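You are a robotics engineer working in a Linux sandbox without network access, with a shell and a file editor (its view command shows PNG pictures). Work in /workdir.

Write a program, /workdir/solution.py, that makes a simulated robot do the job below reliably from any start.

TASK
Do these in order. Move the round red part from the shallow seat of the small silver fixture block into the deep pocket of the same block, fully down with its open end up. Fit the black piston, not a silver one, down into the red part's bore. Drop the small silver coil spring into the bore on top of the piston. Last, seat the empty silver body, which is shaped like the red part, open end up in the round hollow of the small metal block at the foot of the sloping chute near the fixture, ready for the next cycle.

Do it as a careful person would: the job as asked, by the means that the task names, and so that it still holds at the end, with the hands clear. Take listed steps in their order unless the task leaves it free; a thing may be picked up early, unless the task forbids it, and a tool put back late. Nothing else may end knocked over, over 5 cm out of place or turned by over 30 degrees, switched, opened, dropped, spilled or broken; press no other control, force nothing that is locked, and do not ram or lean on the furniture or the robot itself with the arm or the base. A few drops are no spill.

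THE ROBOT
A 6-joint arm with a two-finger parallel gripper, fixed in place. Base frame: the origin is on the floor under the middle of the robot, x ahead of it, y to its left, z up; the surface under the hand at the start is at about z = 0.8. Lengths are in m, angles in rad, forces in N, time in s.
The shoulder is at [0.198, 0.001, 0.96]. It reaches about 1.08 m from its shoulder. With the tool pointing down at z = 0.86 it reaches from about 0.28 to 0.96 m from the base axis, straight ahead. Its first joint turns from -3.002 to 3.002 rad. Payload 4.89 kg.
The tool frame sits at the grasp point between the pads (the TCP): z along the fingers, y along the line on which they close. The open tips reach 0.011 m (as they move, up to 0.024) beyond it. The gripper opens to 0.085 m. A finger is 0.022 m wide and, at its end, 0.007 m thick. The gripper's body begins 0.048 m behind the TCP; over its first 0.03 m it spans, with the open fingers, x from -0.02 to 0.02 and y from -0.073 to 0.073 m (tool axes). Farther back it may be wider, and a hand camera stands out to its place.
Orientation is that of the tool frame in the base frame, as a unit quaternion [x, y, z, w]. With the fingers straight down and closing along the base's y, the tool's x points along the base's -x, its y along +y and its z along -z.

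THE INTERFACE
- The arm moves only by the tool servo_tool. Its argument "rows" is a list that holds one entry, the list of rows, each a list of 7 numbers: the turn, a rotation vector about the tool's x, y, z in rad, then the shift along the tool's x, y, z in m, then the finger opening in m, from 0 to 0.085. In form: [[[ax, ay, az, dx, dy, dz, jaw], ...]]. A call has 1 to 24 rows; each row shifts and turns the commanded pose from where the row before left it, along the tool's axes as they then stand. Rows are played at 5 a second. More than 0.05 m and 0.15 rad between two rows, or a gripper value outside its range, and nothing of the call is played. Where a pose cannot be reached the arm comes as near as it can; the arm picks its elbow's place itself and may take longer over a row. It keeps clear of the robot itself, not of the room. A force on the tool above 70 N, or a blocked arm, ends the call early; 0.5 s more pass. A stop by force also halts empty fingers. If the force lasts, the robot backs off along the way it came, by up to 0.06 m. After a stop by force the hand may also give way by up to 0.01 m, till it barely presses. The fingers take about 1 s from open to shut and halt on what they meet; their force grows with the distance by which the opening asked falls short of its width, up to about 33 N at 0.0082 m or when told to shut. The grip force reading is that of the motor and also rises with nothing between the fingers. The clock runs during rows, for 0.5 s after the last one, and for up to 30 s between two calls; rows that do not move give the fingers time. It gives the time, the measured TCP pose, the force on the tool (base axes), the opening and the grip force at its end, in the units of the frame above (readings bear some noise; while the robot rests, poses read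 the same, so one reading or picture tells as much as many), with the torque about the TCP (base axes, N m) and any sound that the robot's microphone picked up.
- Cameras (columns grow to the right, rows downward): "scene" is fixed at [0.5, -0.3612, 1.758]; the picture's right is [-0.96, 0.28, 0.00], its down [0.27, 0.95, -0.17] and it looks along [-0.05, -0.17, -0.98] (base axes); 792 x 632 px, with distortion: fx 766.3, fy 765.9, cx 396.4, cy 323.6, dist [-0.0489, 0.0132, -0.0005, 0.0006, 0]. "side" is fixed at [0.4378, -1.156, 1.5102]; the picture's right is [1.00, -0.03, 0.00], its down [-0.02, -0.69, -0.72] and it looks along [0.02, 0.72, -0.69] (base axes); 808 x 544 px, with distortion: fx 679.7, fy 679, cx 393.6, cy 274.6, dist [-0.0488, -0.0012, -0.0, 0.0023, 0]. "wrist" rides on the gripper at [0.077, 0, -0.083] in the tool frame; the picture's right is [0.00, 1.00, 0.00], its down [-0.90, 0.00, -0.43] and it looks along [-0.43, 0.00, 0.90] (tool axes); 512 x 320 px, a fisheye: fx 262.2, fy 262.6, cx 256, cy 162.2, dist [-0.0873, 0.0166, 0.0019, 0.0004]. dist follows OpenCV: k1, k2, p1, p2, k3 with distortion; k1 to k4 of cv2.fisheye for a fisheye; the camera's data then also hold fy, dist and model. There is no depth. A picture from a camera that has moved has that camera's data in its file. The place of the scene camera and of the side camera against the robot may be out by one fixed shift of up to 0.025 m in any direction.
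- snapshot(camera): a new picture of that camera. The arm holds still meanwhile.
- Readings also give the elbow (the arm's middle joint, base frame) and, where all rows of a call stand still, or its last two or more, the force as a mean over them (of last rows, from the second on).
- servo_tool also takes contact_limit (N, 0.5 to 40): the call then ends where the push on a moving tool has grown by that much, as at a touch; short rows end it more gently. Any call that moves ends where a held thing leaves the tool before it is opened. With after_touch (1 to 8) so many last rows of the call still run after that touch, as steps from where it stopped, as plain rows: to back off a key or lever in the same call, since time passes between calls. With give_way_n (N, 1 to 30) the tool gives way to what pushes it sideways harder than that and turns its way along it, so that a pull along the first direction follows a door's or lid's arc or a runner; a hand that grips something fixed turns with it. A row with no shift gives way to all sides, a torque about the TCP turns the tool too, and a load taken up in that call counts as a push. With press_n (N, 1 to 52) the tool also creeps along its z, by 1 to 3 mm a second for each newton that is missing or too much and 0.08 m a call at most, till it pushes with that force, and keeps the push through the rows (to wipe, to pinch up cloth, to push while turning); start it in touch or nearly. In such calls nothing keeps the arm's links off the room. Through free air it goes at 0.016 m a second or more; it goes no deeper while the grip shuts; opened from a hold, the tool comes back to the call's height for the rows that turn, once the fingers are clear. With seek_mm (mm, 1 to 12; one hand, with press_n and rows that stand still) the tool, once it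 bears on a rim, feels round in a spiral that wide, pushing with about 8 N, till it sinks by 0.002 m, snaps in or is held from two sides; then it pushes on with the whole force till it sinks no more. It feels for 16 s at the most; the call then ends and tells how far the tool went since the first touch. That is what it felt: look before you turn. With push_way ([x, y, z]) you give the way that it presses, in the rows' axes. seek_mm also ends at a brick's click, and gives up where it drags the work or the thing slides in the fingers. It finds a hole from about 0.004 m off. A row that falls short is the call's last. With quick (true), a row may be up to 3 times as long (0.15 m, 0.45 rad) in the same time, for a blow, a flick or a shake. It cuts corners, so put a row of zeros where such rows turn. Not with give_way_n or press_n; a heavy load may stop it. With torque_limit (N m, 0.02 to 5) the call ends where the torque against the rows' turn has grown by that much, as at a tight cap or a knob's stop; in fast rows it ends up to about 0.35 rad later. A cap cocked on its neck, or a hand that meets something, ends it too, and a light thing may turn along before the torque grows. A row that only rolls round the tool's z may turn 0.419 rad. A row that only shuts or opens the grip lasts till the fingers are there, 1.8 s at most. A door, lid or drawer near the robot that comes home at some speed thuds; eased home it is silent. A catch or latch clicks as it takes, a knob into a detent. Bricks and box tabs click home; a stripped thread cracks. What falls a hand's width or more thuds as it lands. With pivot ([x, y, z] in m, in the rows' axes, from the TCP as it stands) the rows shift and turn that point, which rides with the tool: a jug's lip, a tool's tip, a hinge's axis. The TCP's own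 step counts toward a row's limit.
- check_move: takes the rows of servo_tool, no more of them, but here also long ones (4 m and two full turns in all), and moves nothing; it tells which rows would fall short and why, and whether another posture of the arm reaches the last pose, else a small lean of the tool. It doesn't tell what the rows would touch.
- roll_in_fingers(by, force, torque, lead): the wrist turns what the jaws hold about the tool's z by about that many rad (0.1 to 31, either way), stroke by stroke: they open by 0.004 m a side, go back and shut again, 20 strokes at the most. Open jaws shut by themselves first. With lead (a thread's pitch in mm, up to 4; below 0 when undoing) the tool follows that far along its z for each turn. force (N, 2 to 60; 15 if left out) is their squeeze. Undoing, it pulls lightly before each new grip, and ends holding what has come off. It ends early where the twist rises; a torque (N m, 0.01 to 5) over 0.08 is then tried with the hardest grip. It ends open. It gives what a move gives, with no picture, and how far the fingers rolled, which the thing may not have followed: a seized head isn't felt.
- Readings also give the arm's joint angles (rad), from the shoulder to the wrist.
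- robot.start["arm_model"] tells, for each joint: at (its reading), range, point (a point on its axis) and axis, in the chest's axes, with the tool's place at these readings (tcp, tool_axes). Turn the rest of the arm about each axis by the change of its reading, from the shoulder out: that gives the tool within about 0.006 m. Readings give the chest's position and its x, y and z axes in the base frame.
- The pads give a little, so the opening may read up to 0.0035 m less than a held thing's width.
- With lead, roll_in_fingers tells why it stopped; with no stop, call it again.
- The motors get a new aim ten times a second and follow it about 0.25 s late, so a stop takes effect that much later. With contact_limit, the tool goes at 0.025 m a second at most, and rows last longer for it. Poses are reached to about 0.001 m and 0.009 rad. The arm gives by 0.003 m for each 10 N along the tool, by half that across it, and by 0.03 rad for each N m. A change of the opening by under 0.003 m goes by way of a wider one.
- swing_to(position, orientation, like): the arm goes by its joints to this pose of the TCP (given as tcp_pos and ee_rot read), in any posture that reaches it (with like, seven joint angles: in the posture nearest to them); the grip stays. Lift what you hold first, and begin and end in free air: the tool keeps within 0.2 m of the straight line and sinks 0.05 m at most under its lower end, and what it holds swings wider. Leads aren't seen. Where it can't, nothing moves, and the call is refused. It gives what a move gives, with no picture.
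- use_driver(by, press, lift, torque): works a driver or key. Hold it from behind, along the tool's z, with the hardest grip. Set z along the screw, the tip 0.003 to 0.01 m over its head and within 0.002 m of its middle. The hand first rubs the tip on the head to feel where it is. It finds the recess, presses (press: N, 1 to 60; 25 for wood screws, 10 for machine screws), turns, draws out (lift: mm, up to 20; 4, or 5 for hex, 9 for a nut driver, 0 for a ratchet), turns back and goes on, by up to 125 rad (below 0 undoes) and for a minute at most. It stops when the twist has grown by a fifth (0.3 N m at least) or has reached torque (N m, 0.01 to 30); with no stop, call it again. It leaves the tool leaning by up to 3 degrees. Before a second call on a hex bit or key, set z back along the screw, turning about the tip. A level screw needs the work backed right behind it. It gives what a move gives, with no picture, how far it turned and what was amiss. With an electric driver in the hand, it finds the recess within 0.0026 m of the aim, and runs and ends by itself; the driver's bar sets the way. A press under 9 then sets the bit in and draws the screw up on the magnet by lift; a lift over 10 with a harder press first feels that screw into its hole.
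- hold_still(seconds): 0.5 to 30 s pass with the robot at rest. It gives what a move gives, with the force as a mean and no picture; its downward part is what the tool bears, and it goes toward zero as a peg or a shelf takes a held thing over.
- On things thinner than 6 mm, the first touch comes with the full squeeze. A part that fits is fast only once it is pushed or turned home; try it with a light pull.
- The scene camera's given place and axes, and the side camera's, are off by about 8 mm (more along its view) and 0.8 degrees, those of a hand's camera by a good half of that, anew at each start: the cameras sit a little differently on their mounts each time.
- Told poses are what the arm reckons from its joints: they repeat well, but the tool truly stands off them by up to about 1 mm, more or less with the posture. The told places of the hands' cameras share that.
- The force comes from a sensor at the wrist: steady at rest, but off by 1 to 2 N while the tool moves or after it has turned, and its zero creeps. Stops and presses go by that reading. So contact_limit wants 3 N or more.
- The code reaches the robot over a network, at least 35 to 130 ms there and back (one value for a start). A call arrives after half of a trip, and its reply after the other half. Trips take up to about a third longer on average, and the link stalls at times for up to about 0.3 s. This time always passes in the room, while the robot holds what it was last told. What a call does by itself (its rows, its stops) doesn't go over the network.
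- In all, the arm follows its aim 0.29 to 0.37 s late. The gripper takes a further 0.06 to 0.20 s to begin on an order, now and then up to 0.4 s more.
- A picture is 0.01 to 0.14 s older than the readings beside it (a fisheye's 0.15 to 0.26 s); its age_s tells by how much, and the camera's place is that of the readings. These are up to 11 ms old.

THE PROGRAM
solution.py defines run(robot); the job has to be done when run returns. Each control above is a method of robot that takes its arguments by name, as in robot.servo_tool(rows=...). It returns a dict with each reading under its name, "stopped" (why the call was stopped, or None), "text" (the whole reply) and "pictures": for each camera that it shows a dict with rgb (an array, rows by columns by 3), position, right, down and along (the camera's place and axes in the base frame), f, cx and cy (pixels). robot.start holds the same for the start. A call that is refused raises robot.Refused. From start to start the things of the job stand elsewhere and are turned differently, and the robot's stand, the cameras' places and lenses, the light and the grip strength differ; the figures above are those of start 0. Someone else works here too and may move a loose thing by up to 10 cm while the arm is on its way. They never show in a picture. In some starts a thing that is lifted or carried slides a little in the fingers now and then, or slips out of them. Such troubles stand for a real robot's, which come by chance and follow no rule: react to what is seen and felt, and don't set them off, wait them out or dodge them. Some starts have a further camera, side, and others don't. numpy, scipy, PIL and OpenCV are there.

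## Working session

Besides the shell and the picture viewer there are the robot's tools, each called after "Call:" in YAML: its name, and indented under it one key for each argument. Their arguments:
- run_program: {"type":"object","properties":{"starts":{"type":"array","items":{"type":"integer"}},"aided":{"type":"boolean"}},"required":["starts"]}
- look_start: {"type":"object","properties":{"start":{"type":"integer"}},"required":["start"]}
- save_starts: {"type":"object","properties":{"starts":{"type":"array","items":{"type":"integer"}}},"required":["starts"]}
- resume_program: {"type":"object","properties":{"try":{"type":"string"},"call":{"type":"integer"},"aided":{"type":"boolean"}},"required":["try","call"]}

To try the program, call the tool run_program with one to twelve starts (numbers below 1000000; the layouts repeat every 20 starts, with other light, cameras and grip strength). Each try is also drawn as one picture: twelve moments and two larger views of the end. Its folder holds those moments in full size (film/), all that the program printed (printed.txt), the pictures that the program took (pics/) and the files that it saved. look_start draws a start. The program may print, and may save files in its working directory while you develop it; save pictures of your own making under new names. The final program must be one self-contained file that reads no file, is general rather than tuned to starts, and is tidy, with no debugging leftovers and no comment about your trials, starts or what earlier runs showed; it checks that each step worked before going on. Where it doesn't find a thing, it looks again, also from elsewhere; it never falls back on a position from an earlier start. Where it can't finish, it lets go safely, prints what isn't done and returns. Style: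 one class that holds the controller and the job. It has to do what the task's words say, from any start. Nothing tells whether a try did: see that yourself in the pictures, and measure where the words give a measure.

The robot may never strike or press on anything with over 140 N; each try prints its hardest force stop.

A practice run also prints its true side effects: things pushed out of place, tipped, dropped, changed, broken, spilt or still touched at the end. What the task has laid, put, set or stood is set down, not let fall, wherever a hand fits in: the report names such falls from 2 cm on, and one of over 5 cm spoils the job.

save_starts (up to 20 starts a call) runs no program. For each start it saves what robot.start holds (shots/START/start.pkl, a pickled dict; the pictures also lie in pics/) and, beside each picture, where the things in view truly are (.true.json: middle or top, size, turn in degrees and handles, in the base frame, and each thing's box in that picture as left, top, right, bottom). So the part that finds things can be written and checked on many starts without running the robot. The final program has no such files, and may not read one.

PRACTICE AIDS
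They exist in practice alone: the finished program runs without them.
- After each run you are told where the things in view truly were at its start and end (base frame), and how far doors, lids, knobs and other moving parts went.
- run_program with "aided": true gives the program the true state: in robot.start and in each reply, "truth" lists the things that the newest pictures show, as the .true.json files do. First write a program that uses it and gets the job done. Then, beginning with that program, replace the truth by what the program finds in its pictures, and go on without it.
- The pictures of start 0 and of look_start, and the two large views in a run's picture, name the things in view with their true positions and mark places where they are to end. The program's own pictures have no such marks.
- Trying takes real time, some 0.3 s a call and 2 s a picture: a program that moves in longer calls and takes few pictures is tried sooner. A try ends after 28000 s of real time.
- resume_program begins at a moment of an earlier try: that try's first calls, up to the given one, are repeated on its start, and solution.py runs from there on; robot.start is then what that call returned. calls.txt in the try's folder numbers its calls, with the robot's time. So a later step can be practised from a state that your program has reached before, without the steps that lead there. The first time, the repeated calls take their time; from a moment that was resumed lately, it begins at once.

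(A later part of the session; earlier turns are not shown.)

View /workdir/runs/027_start301/film.png

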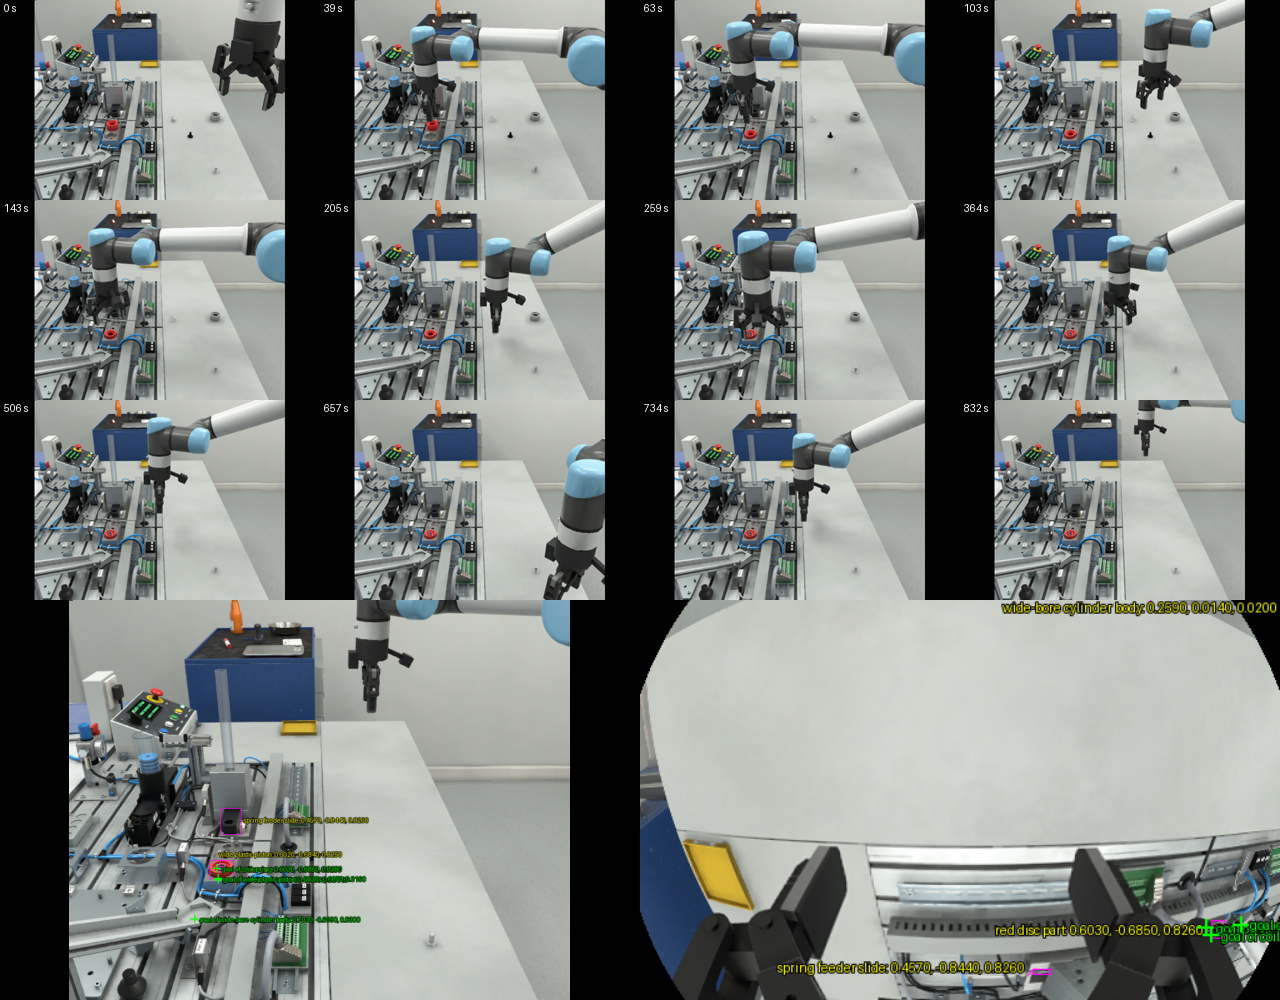

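Call:
run_program:
  starts: [310,311,312,313,314,315,316,317,318,319]

```text
start 310: the program ran to its end; ended at 402 s after 250 calls; force stops 0; side effects: none; picture: runs/028_start310/film.png
truly, at the start (base frame, m): red disc part middle [0.534, -0.683, 0.839], turned -135.0 degrees; deep fixture pocket top [0.568, -0.649, 0.814], turned -135.0 degrees; wide plastic piston middle [0.313, -0.384, 0.809], turned 126.0 degrees; bore of the red disc part top [0.534, -0.683, 0.829], turned -135.0 degrees; coil spring middle [0.137, -0.798, 0.806], turned 20.0 degrees; wide-bore cylinder body middle [0.233, -0.486, 0.812], turned 112.0 degrees; pick-up nest top [0.667, -0.574, 0.83], turned 9.0 degrees; narrow aluminium piston middle [0.338, -0.471, 0.809], turned -135.0 degrees
truly, at the end (base frame, m): red disc part middle [0.568, -0.65, 0.826], turned -135.0 degrees; deep fixture pocket top [0.568, -0.649, 0.814], turned -135.0 degrees; wide plastic piston middle [0.568, -0.649, 0.825], turned 142.0 degrees; bore of the red disc part top [0.568, -0.65, 0.816], turned -135.0 degrees; coil spring middle [0.568, -0.65, 0.825], turned 16.0 degrees; wide-bore cylinder body middle [0.668, -0.573, 0.842], turned 165.0 degrees; pick-up nest top [0.667, -0.574, 0.83], turned 9.0 degrees; narrow aluminium piston middle [0.338, -0.471, 0.809], turned -135.0 degrees; upper coils middle [0.568, -0.65, 0.833], slid to 0.0 (shut 0.0, open 0.008); clamp knob middle [0.806, -0.53, 0.818], turned to 0.0 degrees (shut 0.0, open 180.0)
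truly, parts that move: spring feeder slide slides from 0 (shut) to 66 (open) mm: 0 at the start, 0 to 0 on the way, 0 at the end; upper coils slides from 0 (shut) to 8 (open) mm: 0 at the start, 0 to 0.1 on the way, 0 at the end; clamp knob turns from 0 (shut) to 180 (open) degrees: 0 at the start, 0 to 0 on the way, 0 at the end; slotted stop bar slides from 0 (shut) to 40 (open) mm: 0 at the start, 0 to 0 on the way, 0 at the end; cap pusher slides from 0 (shut) to 83 (open) mm: 0 at the start, 0 to 0 on the way, 0 at the end; height probe slides from 0 (shut) to 64 (open) mm: 0 at the start, 0 to 0 on the way, 0 at the end; press ram slides from 0 (shut) to 40 (open) mm: 0 at the start, 0 to 0 on the way, 0 at the end

start 311: the program ran to its end; ended at 349 s after 219 calls; force stops 0; side effects: none; picture: runs/028_start311/film.png
truly, at the start (base frame, m): red disc part middle [0.57, -0.718, 0.839], turned -135.0 degrees; deep fixture pocket top [0.604, -0.685, 0.814], turned -135.0 degrees; wide plastic piston middle [0.44, -0.542, 0.809], turned 166.0 degrees; bore of the red disc part top [0.57, -0.718, 0.829], turned -135.0 degrees; coil spring middle [0.242, -0.573, 0.806], turned 110.0 degrees; wide-bore cylinder body middle [0.142, -0.754, 0.812], turned 8.0 degrees; pick-up nest top [0.703, -0.609, 0.83], turned 9.0 degrees; narrow aluminium piston middle [0.443, -0.436, 0.809], turned -135.0 degrees
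truly, at the end (base frame, m): red disc part middle [0.603, -0.685, 0.826], turned -135.0 degrees; deep fixture pocket top [0.604, -0.685, 0.814], turned -135.0 degrees; wide plastic piston middle [0.603, -0.686, 0.825], turned 175.0 degrees; bore of the red disc part top [0.603, -0.685, 0.816], turned -135.0 degrees; coil spring middle [0.604, -0.686, 0.825], turned 108.0 degrees; wide-bore cylinder body middle [0.704, -0.609, 0.842], turned 62.0 degrees; pick-up nest top [0.703, -0.609, 0.83], turned 9.0 degrees; narrow aluminium piston middle [0.443, -0.436, 0.809], turned -135.0 degrees; upper coils middle [0.604, -0.686, 0.833], slid to 0.0 (shut 0.0, open 0.008); clamp knob middle [0.842, -0.566, 0.818], turned to 0.0 degrees (shut 0.0, open 180.0)
truly, parts that move: upper coils slides from 0 (shut) to 8 (open) mm: 0 at the start, 0 to 0 on the way, 0 at the end; spring feeder slide slides from 0 (shut) to 66 (open) mm: 0 at the start, 0 to 0 on the way, 0 at the end; clamp knob turns from 0 (shut) to 180 (open) degrees: 0 at the start, 0 to 0 on the way, 0 at the end; slotted stop bar slides from 0 (shut) to 40 (open) mm: 0 at the start, 0 to 0 on the way, 0 at the end; height probe slides from 0 (shut) to 64 (open) mm: 0 at the start, 0 to 0 on the way, 0 at the end; cap pusher slides from 0 (shut) to 83 (open) mm: 0 at the start, 0 to 0 on the way, 0 at the end; press ram slides from 0 (shut) to 40 (open) mm: 0 at the start, 0 to 0 on the way, 0 at the end

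start 312: the program ran to its end; ended at 360 s after 225 calls; force stops 0; side effects: none; picture: runs/028_start312/film.png
truly, at the start (base frame, m): red disc part middle [0.534, -0.683, 0.839], turned -135.0 degrees; deep fixture pocket top [0.568, -0.649, 0.814], turned -135.0 degrees; wide plastic piston middle [0.597, -0.269, 0.809], turned 67.0 degrees; bore of the red disc part top [0.534, -0.683, 0.829], turned -135.0 degrees; coil spring middle [0.456, -0.453, 0.806], turned 104.0 degrees; wide-bore cylinder body middle [0.218, -0.607, 0.812], turned -64.0 degrees; pick-up nest top [0.667, -0.574, 0.83], turned 9.0 degrees; upper coils middle [0.456, -0.453, 0.814], slid to 0.0 (shut 0.0, open 0.008); spring feeder slide middle [0.421, -0.809, 0.826], slid to 0.0 (shut 0.0, open 0.066); narrow aluminium piston middle [0.504, -0.305, 0.809], turned -135.0 degrees
truly, at the end (base frame, m): red disc part middle [0.568, -0.649, 0.826], turned -135.0 degrees; deep fixture pocket top [0.568, -0.649, 0.814], turned -135.0 degrees; wide plastic piston middle [0.568, -0.649, 0.825], turned 61.0 degrees; bore of the red disc part top [0.568, -0.649, 0.816], turned -135.0 degrees; coil spring middle [0.568, -0.649, 0.825], turned 100.0 degrees; wide-bore cylinder body middle [0.668, -0.574, 0.842], turned -11.0 degrees; pick-up nest top [0.667, -0.574, 0.83], turned 9.0 degrees; narrow aluminium piston middle [0.504, -0.305, 0.809], turned -135.0 degrees; upper coils middle [0.568, -0.649, 0.833], slid to 0.0 (shut 0.0, open 0.008); clamp knob middle [0.806, -0.53, 0.818], turned to 0.0 degrees (shut 0.0, open 180.0)
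truly, parts that move: upper coils slides from 0 (shut) to 8 (open) mm: 0 at the start, 0 to 0.1 on the way, 0 at the end; spring feeder slide slides from 0 (shut) to 66 (open) mm: 0 at the start, 0 to 0 on the way, 0 at the end; clamp knob turns from 0 (shut) to 180 (open) degrees: 0 at the start, 0 to 0 on the way, 0 at the end; slotted stop bar slides from 0 (shut) to 40 (open) mm: 0 at the start, 0 to 0 on the way, 0 at the end; height probe slides from 0 (shut) to 64 (open) mm: 0 at the start, 0 to 0 on the way, 0 at the end; cap pusher slides from 0 (shut) to 83 (open) mm: 0 at the start, 0 to 0 on the way, 0 at the end; press ram slides from 0 (shut) to 40 (open) mm: 0 at the start, 0 to 0 on the way, 0 at the end

start 313: the program ran to its end; ended at 367 s after 235 calls; force stops 0; side effects: none; picture: runs/028_start313/film.png
truly, at the start (base frame, m): red disc part middle [0.605, -0.683, 0.839], turned -135.0 degrees; deep fixture pocket top [0.639, -0.649, 0.814], turned -135.0 degrees; wide plastic piston middle [0.551, -0.422, 0.809], turned 109.0 degrees; bore of the red disc part top [0.605, -0.683, 0.829], turned -135.0 degrees; coil spring middle [0.3, -0.431, 0.806], turned -121.0 degrees; wide-bore cylinder body middle [0.193, -0.745, 0.812], turned -76.0 degrees; pick-up nest top [0.738, -0.574, 0.83], turned 9.0 degrees
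truly, at the end (base frame, m): red disc part middle [0.639, -0.649, 0.826], turned -135.0 degrees; deep fixture pocket top [0.639, -0.649, 0.814], turned -135.0 degrees; wide plastic piston middle [0.638, -0.649, 0.825], turned 90.0 degrees; bore of the red disc part top [0.639, -0.649, 0.816], turned -135.0 degrees; coil spring middle [0.638, -0.649, 0.825], turned -124.0 degrees; wide-bore cylinder body middle [0.74, -0.575, 0.842], turned -21.0 degrees; pick-up nest top [0.738, -0.574, 0.83], turned 9.0 degrees; narrow aluminium piston middle [0.492, -0.388, 0.809], turned -135.0 degrees; upper coils middle [0.638, -0.649, 0.833], slid to 0.0 (shut 0.0, open 0.008); clamp knob middle [0.877, -0.53, 0.818], turned to 0.0 degrees (shut 0.0, open 180.0)
truly, parts that move: upper coils slides from 0 (shut) to 8 (open) mm: 0 at the start, 0 to 0 on the way, 0 at the end; spring feeder slide slides from 0 (shut) to 66 (open) mm: 0 at the start, 0 to 0 on the way, 0 at the end; clamp knob turns from 0 (shut) to 180 (open) degrees: 0 at the start, 0 to 0 on the way, 0 at the end; slotted stop bar slides from 0 (shut) to 40 (open) mm: 0 at the start, 0 to 0 on the way, 0 at the end; height probe slides from 0 (shut) to 64 (open) mm: 0 at the start, 0 to 0 on the way, 0 at the end; press ram slides from 0 (shut) to 40 (open) mm: 0 at the start, 0 to 0 on the way, 0 at the end; cap pusher slides from 0 (shut) to 83 (open) mm: 0 at the start, 0 to 0 on the way, 0 at the end

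start 314: the program ran to its end; ended at 355 s after 217 calls; force stops 0; side effects: none; picture: runs/028_start314/film.png
truly, at the start (base frame, m): red disc part middle [0.57, -0.718, 0.839], turned -135.0 degrees; deep fixture pocket top [0.604, -0.685, 0.814], turned -135.0 degrees; wide plastic piston middle [0.186, -0.631, 0.809], turned 32.0 degrees; bore of the red disc part top [0.57, -0.718, 0.829], turned -135.0 degrees; coil spring middle [0.244, -0.715, 0.806], turned 131.0 degrees; wide-bore cylinder body middle [0.13, -0.732, 0.812], turned -13.0 degrees; pick-up nest top [0.703, -0.609, 0.83], turned 9.0 degrees; narrow aluminium piston middle [0.396, -0.484, 0.809], turned -135.0 degrees
truly, at the end (base frame, m): red disc part middle [0.603, -0.684, 0.826], turned -135.0 degrees; deep fixture pocket top [0.604, -0.685, 0.814], turned -135.0 degrees; wide plastic piston middle [0.604, -0.684, 0.825], turned 25.0 degrees; bore of the red disc part top [0.603, -0.684, 0.816], turned -135.0 degrees; coil spring middle [0.603, -0.684, 0.825], turned 127.0 degrees; wide-bore cylinder body middle [0.703, -0.61, 0.842], turned 41.0 degrees; pick-up nest top [0.703, -0.609, 0.83], turned 9.0 degrees; narrow aluminium piston middle [0.396, -0.484, 0.809], turned -135.0 degrees; upper coils middle [0.603, -0.684, 0.833], slid to 0.0 (shut 0.0, open 0.008); clamp knob middle [0.842, -0.566, 0.818], turned to 0.0 degrees (shut 0.0, open 180.0)
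truly, parts that move: upper coils slides from 0 (shut) to 8 (open) mm: 0 at the start, 0 to 0.1 on the way, 0 at the end; spring feeder slide slides from 0 (shut) to 66 (open) mm: 0 at the start, 0 to 0 on the way, 0 at the end; clamp knob turns from 0 (shut) to 180 (open) degrees: 0 at the start, 0 to 0 on the way, 0 at the end; slotted stop bar slides from 0 (shut) to 40 (open) mm: 0 at the start, 0 to 0 on the way, 0 at the end; height probe slides from 0 (shut) to 64 (open) mm: 0 at the start, 0 to 0 on the way, 0 at the end; cap pusher slides from 0 (shut) to 83 (open) mm: 0 at the start, 0 to 0 on the way, 0 at the end; press ram slides from 0 (shut) to 40 (open) mm: 0 at the start, 0 to 0 on the way, 0 at the end

start 315: the program ran to its end; ended at 387 s after 243 calls; force stops 0; side effects: none; picture: runs/028_start315/film.png
truly, at the start (base frame, m): red disc part middle [0.499, -0.647, 0.839], turned -135.0 degrees; deep fixture pocket top [0.533, -0.614, 0.814], turned -135.0 degrees; wide plastic piston middle [0.37, -0.46, 0.809], turned -87.0 degrees; bore of the red disc part top [0.499, -0.647, 0.829], turned -135.0 degrees; coil spring middle [0.468, -0.368, 0.806], turned 75.0 degrees; wide-bore cylinder body middle [0.107, -0.531, 0.812], turned -23.0 degrees; pick-up nest top [0.632, -0.538, 0.83], turned 9.0 degrees; upper coils middle [0.468, -0.368, 0.814], slid to 0.0 (shut 0.0, open 0.008); narrow aluminium piston middle [0.465, -0.323, 0.809], turned -135.0 degrees; spring feeder slide middle [0.386, -0.774, 0.826], slid to 0.0 (shut 0.0, open 0.066)
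truly, at the end (base frame, m): red disc part middle [0.533, -0.614, 0.826], turned -135.0 degrees; deep fixture pocket top [0.533, -0.614, 0.814], turned -135.0 degrees; wide plastic piston middle [0.532, -0.614, 0.825], turned -77.0 degrees; bore of the red disc part top [0.533, -0.614, 0.816], turned -135.0 degrees; coil spring middle [0.532, -0.612, 0.825], turned 79.0 degrees; wide-bore cylinder body middle [0.634, -0.539, 0.842], turned 28.0 degrees; pick-up nest top [0.632, -0.538, 0.83], turned 9.0 degrees; narrow aluminium piston middle [0.465, -0.323, 0.809], turned -135.0 degrees; upper coils middle [0.532, -0.612, 0.833], slid to 0.0 (shut 0.0, open 0.008); clamp knob middle [0.771, -0.495, 0.818], turned to 0.0 degrees (shut 0.0, open 180.0)
truly, parts that move: upper coils slides from 0 (shut) to 8 (open) mm: 0 at the start, 0 to 0.1 on the way, 0 at the end; spring feeder slide slides from 0 (shut) to 66 (open) mm: 0 at the start, 0 to 0 on the way, 0 at the end; clamp knob turns from 0 (shut) to 180 (open) degrees: 0 at the start, 0 to 0 on the way, 0 at the end; slotted stop bar slides from 0 (shut) to 40 (open) mm: 0 at the start, 0 to 0 on the way, 0 at the end; height probe slides from 0 (shut) to 64 (open) mm: 0 at the start, 0 to 0 on the way, 0 at the end; cap pusher slides from 0 (shut) to 83 (open) mm: 0 at the start, 0 to 0 on the way, 0 at the end; press ram slides from 0 (shut) to 40 (open) mm: 0 at the start, 0 to 0 on the way, 0 at the end

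start 316: the program ran to its end; ended at 356 s after 219 calls; force stops 0; side effects: none; picture: runs/028_start316/film.png
truly, at the start (base frame, m): red disc part middle [0.534, -0.612, 0.839], turned -135.0 degrees; deep fixture pocket top [0.568, -0.579, 0.814], turned -135.0 degrees; wide plastic piston middle [0.414, -0.4, 0.809], turned -166.0 degrees; bore of the red disc part top [0.534, -0.612, 0.829], turned -135.0 degrees; coil spring middle [0.191, -0.447, 0.806], turned -2.0 degrees; wide-bore cylinder body middle [0.159, -0.383, 0.812], turned 13.0 degrees; pick-up nest top [0.667, -0.503, 0.83], turned 9.0 degrees; upper coils middle [0.191, -0.447, 0.814], slid to 0.0 (shut 0.0, open 0.008); narrow aluminium piston middle [0.41, -0.328, 0.809], turned -135.0 degrees
truly, at the end (base frame, m): red disc part middle [0.568, -0.578, 0.826], turned -135.0 degrees; deep fixture pocket top [0.568, -0.579, 0.814], turned -135.0 degrees; wide plastic piston middle [0.567, -0.578, 0.825], turned -160.0 degrees; bore of the red disc part top [0.568, -0.578, 0.816], turned -135.0 degrees; coil spring middle [0.567, -0.578, 0.825], turned -4.0 degrees; wide-bore cylinder body middle [0.668, -0.503, 0.842], turned 67.0 degrees; pick-up nest top [0.667, -0.503, 0.83], turned 9.0 degrees; narrow aluminium piston middle [0.41, -0.328, 0.809], turned -135.0 degrees; upper coils middle [0.567, -0.578, 0.833], slid to 0.0 (shut 0.0, open 0.008); clamp knob middle [0.806, -0.46, 0.818], turned to 0.0 degrees (shut 0.0, open 180.0)
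truly, parts that move: upper coils slides from 0 (shut) to 8 (open) mm: 0 at the start, 0 to 0.1 on the way, 0 at the end; spring feeder slide slides from 0 (shut) to 66 (open) mm: 0 at the start, 0 to 0 on the way, 0 at the end; clamp knob turns from 0 (shut) to 180 (open) degrees: 0 at the start, 0 to 0 on the way, 0 at the end; slotted stop bar slides from 0 (shut) to 40 (open) mm: 0 at the start, 0 to 0 on the way, 0 at the end; height probe slides from 0 (shut) to 64 (open) mm: 0 at the start, 0 to 0 on the way, 0 at the end; cap pusher slides from 0 (shut) to 83 (open) mm: 0 at the start, 0 to 0 on the way, 0 at the end; press ram slides from 0 (shut) to 40 (open) mm: 0 at the start, 0 to 0 on the way, 0 at the end

start 317: the program ran to its end; ended at 402 s after 243 calls; force stops 0; side effects: none; picture: runs/028_start317/film.png
truly, at the start (base frame, m): red disc part middle [0.534, -0.683, 0.839], turned -135.0 degrees; deep fixture pocket top [0.568, -0.649, 0.814], turned -135.0 degrees; wide plastic piston middle [0.383, -0.346, 0.809], turned -164.0 degrees; bore of the red disc part top [0.534, -0.683, 0.829], turned -135.0 degrees; coil spring middle [0.29, -0.559, 0.806], turned 97.0 degrees; wide-bore cylinder body middle [0.303, -0.636, 0.812], turned -130.0 degrees; pick-up nest top [0.667, -0.574, 0.83], turned 9.0 degrees; narrow aluminium piston middle [0.39, -0.419, 0.809], turned -135.0 degrees
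truly, at the end (base frame, m): red disc part middle [0.568, -0.649, 0.826], turned -135.0 degrees; deep fixture pocket top [0.568, -0.649, 0.814], turned -135.0 degrees; wide plastic piston middle [0.568, -0.649, 0.825], turned -157.0 degrees; bore of the red disc part top [0.568, -0.649, 0.816], turned -135.0 degrees; coil spring middle [0.569, -0.649, 0.825], turned 101.0 degrees; wide-bore cylinder body middle [0.668, -0.573, 0.842], turned -76.0 degrees; pick-up nest top [0.667, -0.574, 0.83], turned 9.0 degrees; narrow aluminium piston middle [0.39, -0.419, 0.809], turned -135.0 degrees; upper coils middle [0.569, -0.649, 0.833], slid to 0.0 (shut 0.0, open 0.008); clamp knob middle [0.806, -0.53, 0.818], turned to 0.0 degrees (shut 0.0, open 180.0)
truly, parts that move: upper coils slides from 0 (shut) to 8 (open) mm: 0 at the start, 0 to 0.1 on the way, 0 at the end; spring feeder slide slides from 0 (shut) to 66 (open) mm: 0 at the start, 0 to 0 on the way, 0 at the end; clamp knob turns from 0 (shut) to 180 (open) degrees: 0 at the start, 0 to 0 on the way, 0 at the end; slotted stop bar slides from 0 (shut) to 40 (open) mm: 0 at the start, 0 to 0 on the way, 0 at the end; height probe slides from 0 (shut) to 64 (open) mm: 0 at the start, 0 to 0 on the way, 0 at the end; cap pusher slides from 0 (shut) to 83 (open) mm: 0 at the start, 0 to 0 on the way, 0 at the end; press ram slides from 0 (shut) to 40 (open) mm: 0 at the start, 0 to 0 on the way, 0 at the end

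start 318: the program ran to its end; ended at 399 s after 247 calls; force stops 0; side effects: none; picture: runs/028_start318/film.png
truly, at the start (base frame, m): red disc part middle [0.534, -0.753, 0.839], turned -135.0 degrees; deep fixture pocket top [0.568, -0.72, 0.814], turned -135.0 degrees; wide plastic piston middle [0.474, -0.426, 0.809], turned 154.0 degrees; bore of the red disc part top [0.534, -0.753, 0.829], turned -135.0 degrees; coil spring middle [0.327, -0.448, 0.806], turned -160.0 degrees; wide-bore cylinder body middle [0.141, -0.672, 0.812], turned 74.0 degrees; pick-up nest top [0.667, -0.644, 0.83], turned 9.0 degrees; upper coils middle [0.327, -0.448, 0.814], slid to 0.0 (shut 0.0, open 0.008); narrow aluminium piston middle [0.534, -0.463, 0.809], turned -135.0 degrees
truly, at the end (base frame, m): red disc part middle [0.568, -0.72, 0.826], turned -136.0 degrees; deep fixture pocket top [0.568, -0.72, 0.814], turned -135.0 degrees; wide plastic piston middle [0.567, -0.719, 0.825], turned 155.0 degrees; bore of the red disc part top [0.568, -0.72, 0.816], turned -136.0 degrees; coil spring middle [0.568, -0.72, 0.825], turned -162.0 degrees; wide-bore cylinder body middle [0.668, -0.644, 0.842], turned 125.0 degrees; pick-up nest top [0.667, -0.644, 0.83], turned 9.0 degrees; narrow aluminium piston middle [0.534, -0.463, 0.809], turned -135.0 degrees; upper coils middle [0.568, -0.72, 0.833], slid to 0.0 (shut 0.0, open 0.008); clamp knob middle [0.806, -0.601, 0.818], turned to 0.0 degrees (shut 0.0, open 180.0)
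truly, parts that move: upper coils slides from 0 (shut) to 8 (open) mm: 0 at the start, 0 to 0.1 on the way, 0 at the end; spring feeder slide slides from 0 (shut) to 66 (open) mm: 0 at the start, 0 to 0 on the way, 0 at the end; clamp knob turns from 0 (shut) to 180 (open) degrees: 0 at the start, 0 to 0 on the way, 0 at the end; slotted stop bar slides from 0 (shut) to 40 (open) mm: 0 at the start, 0 to 0 on the way, 0 at the end; height probe slides from 0 (shut) to 64 (open) mm: 0 at the start, 0 to 0 on the way, 0 at the end; cap pusher slides from 0 (shut) to 83 (open) mm: 0 at the start, 0 to 0 on the way, 0 at the end; press ram slides from 0 (shut) to 40 (open) mm: 0 at the start, 0 to 0 on the way, 0 at the end

start 319: the program ran to its end; ended at 363 s after 223 calls; force stops 0; side effects: none; picture: runs/028_start319/film.png
truly, at the start (base frame, m): red disc part middle [0.57, -0.647, 0.839], turned -135.0 degrees; deep fixture pocket top [0.604, -0.614, 0.814], turned -135.0 degrees; wide plastic piston middle [0.257, -0.346, 0.809], turned 89.0 degrees; bore of the red disc part top [0.57, -0.647, 0.829], turned -135.0 degrees; coil spring middle [0.371, -0.539, 0.806], turned -111.0 degrees; wide-bore cylinder body middle [0.17, -0.594, 0.812], turned 162.0 degrees; pick-up nest top [0.703, -0.538, 0.83], turned 9.0 degrees; narrow aluminium piston middle [0.441, -0.228, 0.809], turned -135.0 degrees; upper coils middle [0.371, -0.539, 0.814], slid to 0.0 (shut 0.0, open 0.008)
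truly, at the end (base frame, m): red disc part middle [0.603, -0.614, 0.826], turned -135.0 degrees; deep fixture pocket top [0.604, -0.614, 0.814], turned -135.0 degrees; wide plastic piston middle [0.603, -0.615, 0.825], turned 100.0 degrees; bore of the red disc part top [0.603, -0.614, 0.816], turned -135.0 degrees; wide-bore cylinder body middle [0.704, -0.538, 0.842], turned -146.0 degrees; pick-up nest top [0.703, -0.538, 0.83], turned 9.0 degrees; narrow aluminium piston middle [0.441, -0.228, 0.809], turned -135.0 degrees; upper coils middle [0.603, -0.614, 0.833], slid to 0.0 (shut 0.0, open 0.008); clamp knob middle [0.842, -0.495, 0.818], turned to 0.0 degrees (shut 0.0, open 180.0)
truly, parts that move: upper coils slides from 0 (shut) to 8 (open) mm: 0 at the start, 0 to 0 on the way, 0 at the end; spring feeder slide slides from 0 (shut) to 66 (open) mm: 0 at the start, 0 to 0 on the way, 0 at the end; clamp knob turns from 0 (shut) to 180 (open) degrees: 0 at the start, 0 to 0 on the way, 0 at the end; slotted stop bar slides from 0 (shut) to 40 (open) mm: 0 at the start, 0 to 0 on the way, 0 at the end; height probe slides from 0 (shut) to 64 (open) mm: 0 at the start, 0 to 0 on the way, 0 at the end; cap pusher slides from 0 (shut) to 83 (open) mm: 0 at the start, 0 to 0 on the way, 0 at the end; press ram slides from 0 (shut) to 40 (open) mm: 0 at the start, 0 to 0 on the way, 0 at the end; press lever turns from 0 (shut) to 100 (open) degrees: -0 at the start, -0 to -0 on the way, -0 at the end
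```

```bash
cd /workdir && cmp solution.py dev/core_v8.py && echo same; wc -l solution.py; python3 -c "import ast;ast.parse(open('solution.py').read());print('parses')"; grep -c hold_still runs/027*/calls.txt runs/028*/calls.txt; for d in runs/027* runs/028*; do echo "== $d"; cat $d/printed.txt | tail -5; done; ls runs/028_start319
```

```text
same
986 solution.py
parses
runs/027_start300/calls.txt:0
runs/027_start301/calls.txt:1
runs/027_start302/calls.txt:0
runs/027_start303/calls.txt:2
runs/027_start304/calls.txt:0
runs/027_start305/calls.txt:1
runs/027_start306/calls.txt:2
runs/027_start307/calls.txt:0
runs/027_start308/calls.txt:0
runs/027_start309/calls.txt:0
runs/028_start310/calls.txt:0
runs/028_start311/calls.txt:0
runs/028_start312/calls.txt:0
runs/028_start313/calls.txt:0
runs/028_start314/calls.txt:0
runs/028_start315/calls.txt:1
runs/028_start316/calls.txt:0
runs/028_start317/calls.txt:0
runs/028_start318/calls.txt:0
runs/028_start319/calls.txt:0
== runs/027_start300
== runs/027_start301
Stopped: the silver body was not found
Not done: silver body into the block at the chute
== runs/027_start302
== runs/027_start303
== runs/027_start304
== runs/027_start305
== runs/027_start306
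== runs/027_start307
== runs/027_start308
== runs/027_start309
== runs/028_start310
== runs/028_start311
== runs/028_start312
== runs/028_start313
== runs/028_start314
== runs/028_start315
== runs/028_start316
== runs/028_start317
== runs/028_start318
== runs/028_start319
calls.txt
film
film.png
pics
printed.txt
solution.py
```

```bash
cd /workdir && grep -n -i -E "open\(|truth|pickle|imwrite|\.save|debug|start [0-9]|trial|earlier|TODO" solution.py; grep -n -E "^(class|def|import|from) " solution.py; grep -n "print(" solution.py
```

```text
540:    def marks(self, view, earlier=None):
541:        """Maps of what stands out by texture and by darkness from the bare table, or from an earlier view."""
553:        if earlier:
554:            plain = self.sample(self.layers(earlier), self.project(earlier, ground), cv2.INTER_CUBIC)
685:        for vote, view, earlier in zip(votes, views, self.lane_views):
686:            marks, pixels = self.marks(view, earlier), self.project(view, points)
7:from functools import partial
8:from itertools import product
10:import cv2
11:import numpy as np
12:from scipy import ndimage
13:from scipy.optimize import least_squares
14:from scipy.spatial.transform import Rotation
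57:class Assembler:
985:def run(robot):
977:            print(f"Stopped: {error}")
979:            print("Not done: " + "; ".join(words for words, _ in steps))
```

View /workdir/runs/028_start319/film.png

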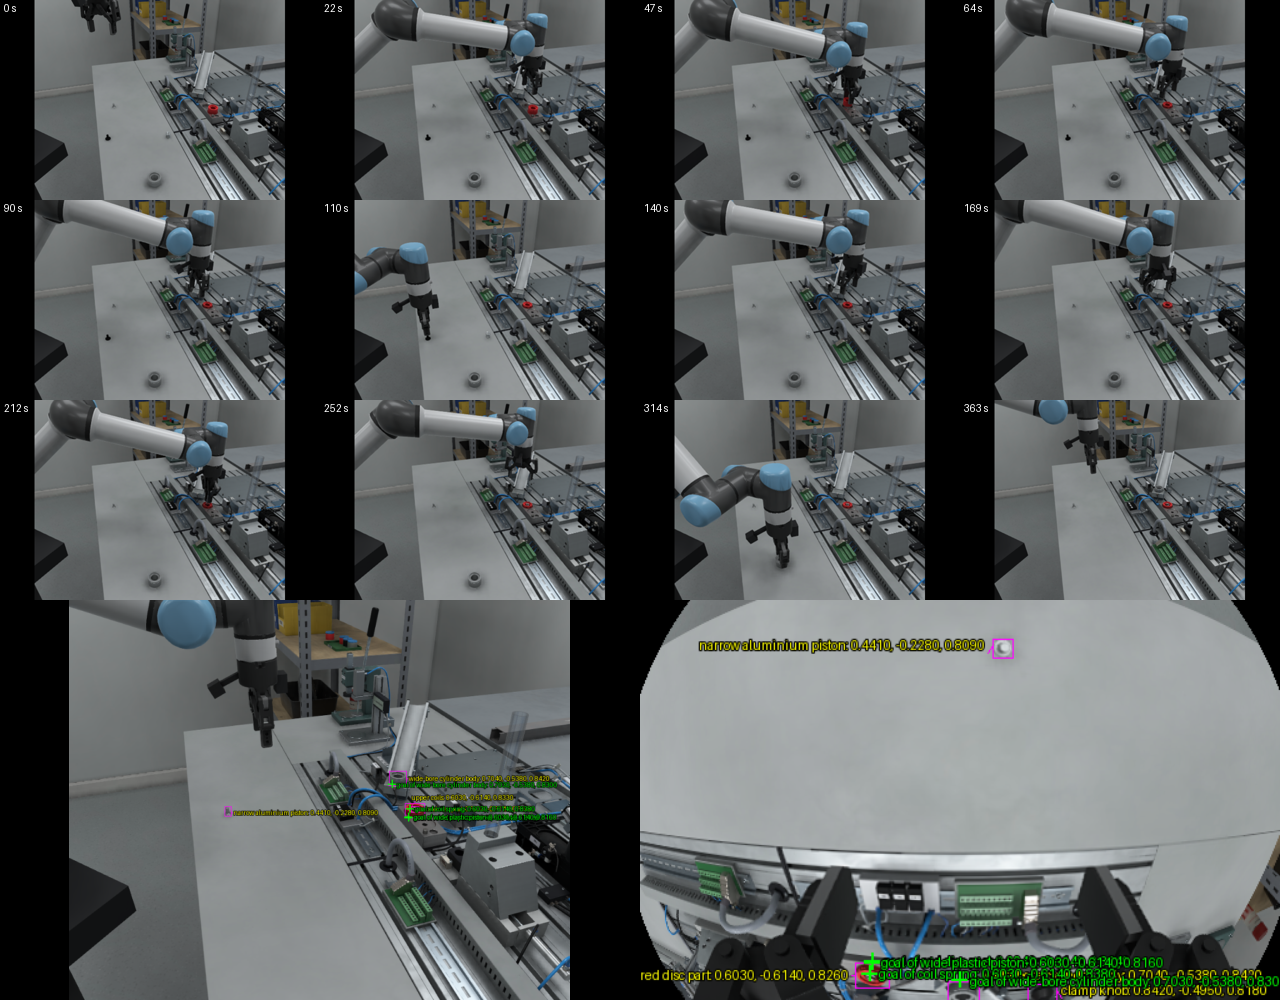

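```bash
cd /workdir && cmp solution.py runs/028_start319/solution.py && echo "same as run"; for s in 027_start301 027_start303 027_start305 027_start306 028_start315; do echo "== $s"; grep -n -B2 -A2 hold_still runs/$s/calls.txt | cut -c1-220; done
```

```text
same as run
== 027_start301
186-186 309.0 s servo_tool
187-187 311.3 s servo_tool
188:188 313.0 s hold_still
189-189 314.6 s servo_tool
190-190 314.7 s snapshot
== 027_start303
81-81 126.4 s servo_tool
82-82 127.5 s servo_tool
83:83 129.1 s hold_still
84-84 129.8 s servo_tool
85-85 131.2 s servo_tool
--
100-100 154.5 s servo_tool
101-101 157.0 s servo_tool
102:102 158.5 s hold_still
103-103 159.7 s servo_tool
104-104 161.0 s servo_tool
== 027_start305
195-195 296.2 s servo_tool
196-196 299.6 s servo_tool
197:197 301.1 s hold_still
198-198 302.4 s servo_tool
199-199 304.8 s servo_tool
== 027_start306
80-80 122.8 s servo_tool
81-81 125.5 s servo_tool
82:82 127.0 s hold_still
83-83 128.1 s servo_tool
84-84 129.3 s servo_tool
--
295-295 468.8 s servo_tool
296-296 473.5 s servo_tool
297:297 475.1 s hold_still
298-298 476.4 s servo_tool
299-299 478.7 s servo_tool
== 028_start315
131-131 201.5 s servo_tool
132-132 203.5 s servo_tool
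133:133 205.1 s hold_still
134-134 206.4 s servo_tool
135-135 207.9 s servo_tool
```

```bash
cd /workdir && grep -n -B22 -A14 hold_still solution.py; sed -n 955,986p solution.py
```

```text
799-    def withdraw(self):
800-        self.move(self.aim_pos - self.aim_rot[:, 2] * 0.025, speed=0.05)
801-
802-    def release(self):
803-        self.set_jaw(min(max(self.held_width, self.state["opening"]) + 0.011, WIDE_OPEN))
804-        self.held = None
805-        self.withdraw()
806-
807-    def carry(self, goal, turn):
808-        """Lifts the held part and brings it over a place; False if it is lost on the way."""
809-        start = self.held_foot()
810-        gates, heel = self.gates(start, goal), self.heel(self.held, self.aim_rot @ self.in_hand[1])
811-        path = []
812-        for end in (start, goal):
813-            height = CARRY_OVER_TABLE if self.on_table(end) else CARRY_OVER_STATION
814-            if self.held == RED:
815-                height = BLOCK_TOP + 0.008
816-            path.append([self.over(point, height + heel) for point in [end] + gates])
817-        arrived = self.move(self.aim_pos + path[0][0] - start, speed=0.06)
818-        for point in path[0][1:] + path[1][::-1]:
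819-            arrived = arrived and self.holding() and self.move(*self.tool_for(point, turn), speed=0.12)
820-        if not arrived:
821:            self.state = self.robot.hold_still(seconds=1)
822-        return self.holding() and arrived
823-
824-    def put_back(self):
825-        """Stands the held part, if there is one, down where it came from."""
826-        if not self.holding():
827-            return
828-        foot, turn = self.homes[self.held]
829-        if self.carry(foot, turn) or self.holding() and self.carry(foot, turn):
830-            position, rotation = self.tool_for(foot, turn)
831-            heel = self.heel(self.held, rotation @ self.in_hand[1])
832-            self.move(position + UP * (heel - 0.0005), speed=0.01, limit=TOUCH)
833-            self.release()
834-
835-    def seek(self, position):
            if self.take(BODY, *(askew or self.find(BODY))) and self.carry(floor, across_chute):
                self.seat_cup(floor, NEST_TOP, across_chute, to_chute * 0.0025)
            self.put_back()
            askew = None
            if not self.on_table(self.aim_pos):
                views = self.look_around(floor, 0.11, (54, -5, -65))
                score, *pose = self.fit_cup(views, floor + UP * CUP_HEIGHT, 0.025)
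                if score > 0.45 and self.rests_on(floor, *pose):
                    return True
                if score > 0.45:
                    askew = (*pose, across_chute)
        return False

    def run(self):
        steps = [("red part into the deep pocket", self.move_red),
                 ("black piston into the bore", lambda: self.fill_bore(PISTON)),
                 ("spring onto the piston", lambda: self.fill_bore(SPRING)),
                 ("silver body into the block at the chute", self.ready_body)]
        try:
            while steps and steps[0][1]():
                steps.pop(0)
        except (RuntimeError, self.robot.Refused) as error:
            print(f"Stopped: {error}")
        if steps:
            print("Not done: " + "; ".join(words for words, _ in steps))
        self.put_back()
        if self.origin is not None and not self.held:
            self.travel(self.at(self.local(self.aim_pos)[0], 0.3, 0), 0.2)


def run(robot):
    Assembler(robot).run()
```

```bash
cd /workdir && for d in runs/027* runs/028*; do echo "$d $(tail -1 $d/calls.txt)"; done; for s in 027_start303 027_start305 027_start306 028_start315; do echo "== $s"; grep -A10 hold_still runs/$s/calls.txt | tr '\n' ';'; echo; done
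```

```text
runs/027_start300 217 364.4 s servo_tool
runs/027_start301 437 832.4 s servo_tool
runs/027_start302 234 383.1 s servo_tool
runs/027_start303 297 472.7 s servo_tool
runs/027_start304 247 414.0 s servo_tool
runs/027_start305 239 373.1 s servo_tool
runs/027_start306 336 543.9 s servo_tool
runs/027_start307 236 368.6 s servo_tool
runs/027_start308 233 392.3 s servo_tool
runs/027_start309 231 370.5 s servo_tool
runs/028_start310 250 401.5 s servo_tool
runs/028_start311 219 349.1 s servo_tool
runs/028_start312 225 359.9 s servo_tool
runs/028_start313 235 366.7 s servo_tool
runs/028_start314 217 355.0 s servo_tool
runs/028_start315 243 386.6 s servo_tool
runs/028_start316 219 356.3 s servo_tool
runs/028_start317 243 402.2 s servo_tool
runs/028_start318 247 399.2 s servo_tool
runs/028_start319 223 362.7 s servo_tool
== 027_start303
83 129.1 s hold_still;84 129.8 s servo_tool;85 131.2 s servo_tool;86 131.2 s snapshot;87 134.6 s servo_tool;88 136.1 s servo_tool;89 136.2 s snapshot;90 139.8 s servo_tool;91 139.8 s snapshot;92 142.2 s servo_tool;93 142.2 s snapshot;--;102 158.5 s hold_still;103 159.7 s servo_tool;104 161.0 s servo_tool;105 161.1 s snapshot;106 163.8 s servo_tool;107 165.0 s servo_tool;108 165.0 s snapshot;109 169.4 s servo_tool;110 169.4 s snapshot;111 172.2 s servo_tool;112 172.2 s snapshot;
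== 027_start305
197 301.1 s hold_still;198 302.4 s servo_tool;199 304.8 s servo_tool;200 304.9 s snapshot;201 310.9 s servo_tool;202 312.3 s servo_tool;203 312.4 s snapshot;204 315.9 s servo_tool;205 315.9 s snapshot;206 318.2 s servo_tool;207 318.2 s snapshot;
== 027_start306
82 127.0 s hold_still;83 128.1 s servo_tool;84 129.3 s servo_tool;85 129.3 s snapshot;86 132.0 s servo_tool;87 133.2 s servo_tool;88 133.3 s snapshot;89 137.6 s servo_tool;90 137.7 s snapshot;91 140.4 s servo_tool;92 140.4 s snapshot;--;297 475.1 s hold_still;298 476.4 s servo_tool;299 478.7 s servo_tool;300 478.8 s snapshot;301 483.9 s servo_tool;302 485.4 s servo_tool;303 485.5 s snapshot;304 489.0 s servo_tool;305 489.1 s snapshot;306 491.4 s servo_tool;307 491.5 s snapshot;
== 028_start315
133 205.1 s hold_still;134 206.4 s servo_tool;135 207.9 s servo_tool;136 208.0 s snapshot;137 211.0 s servo_tool;138 212.5 s servo_tool;139 212.6 s snapshot;140 216.1 s servo_tool;141 216.2 s snapshot;142 218.5 s servo_tool;143 218.6 s snapshot;
```

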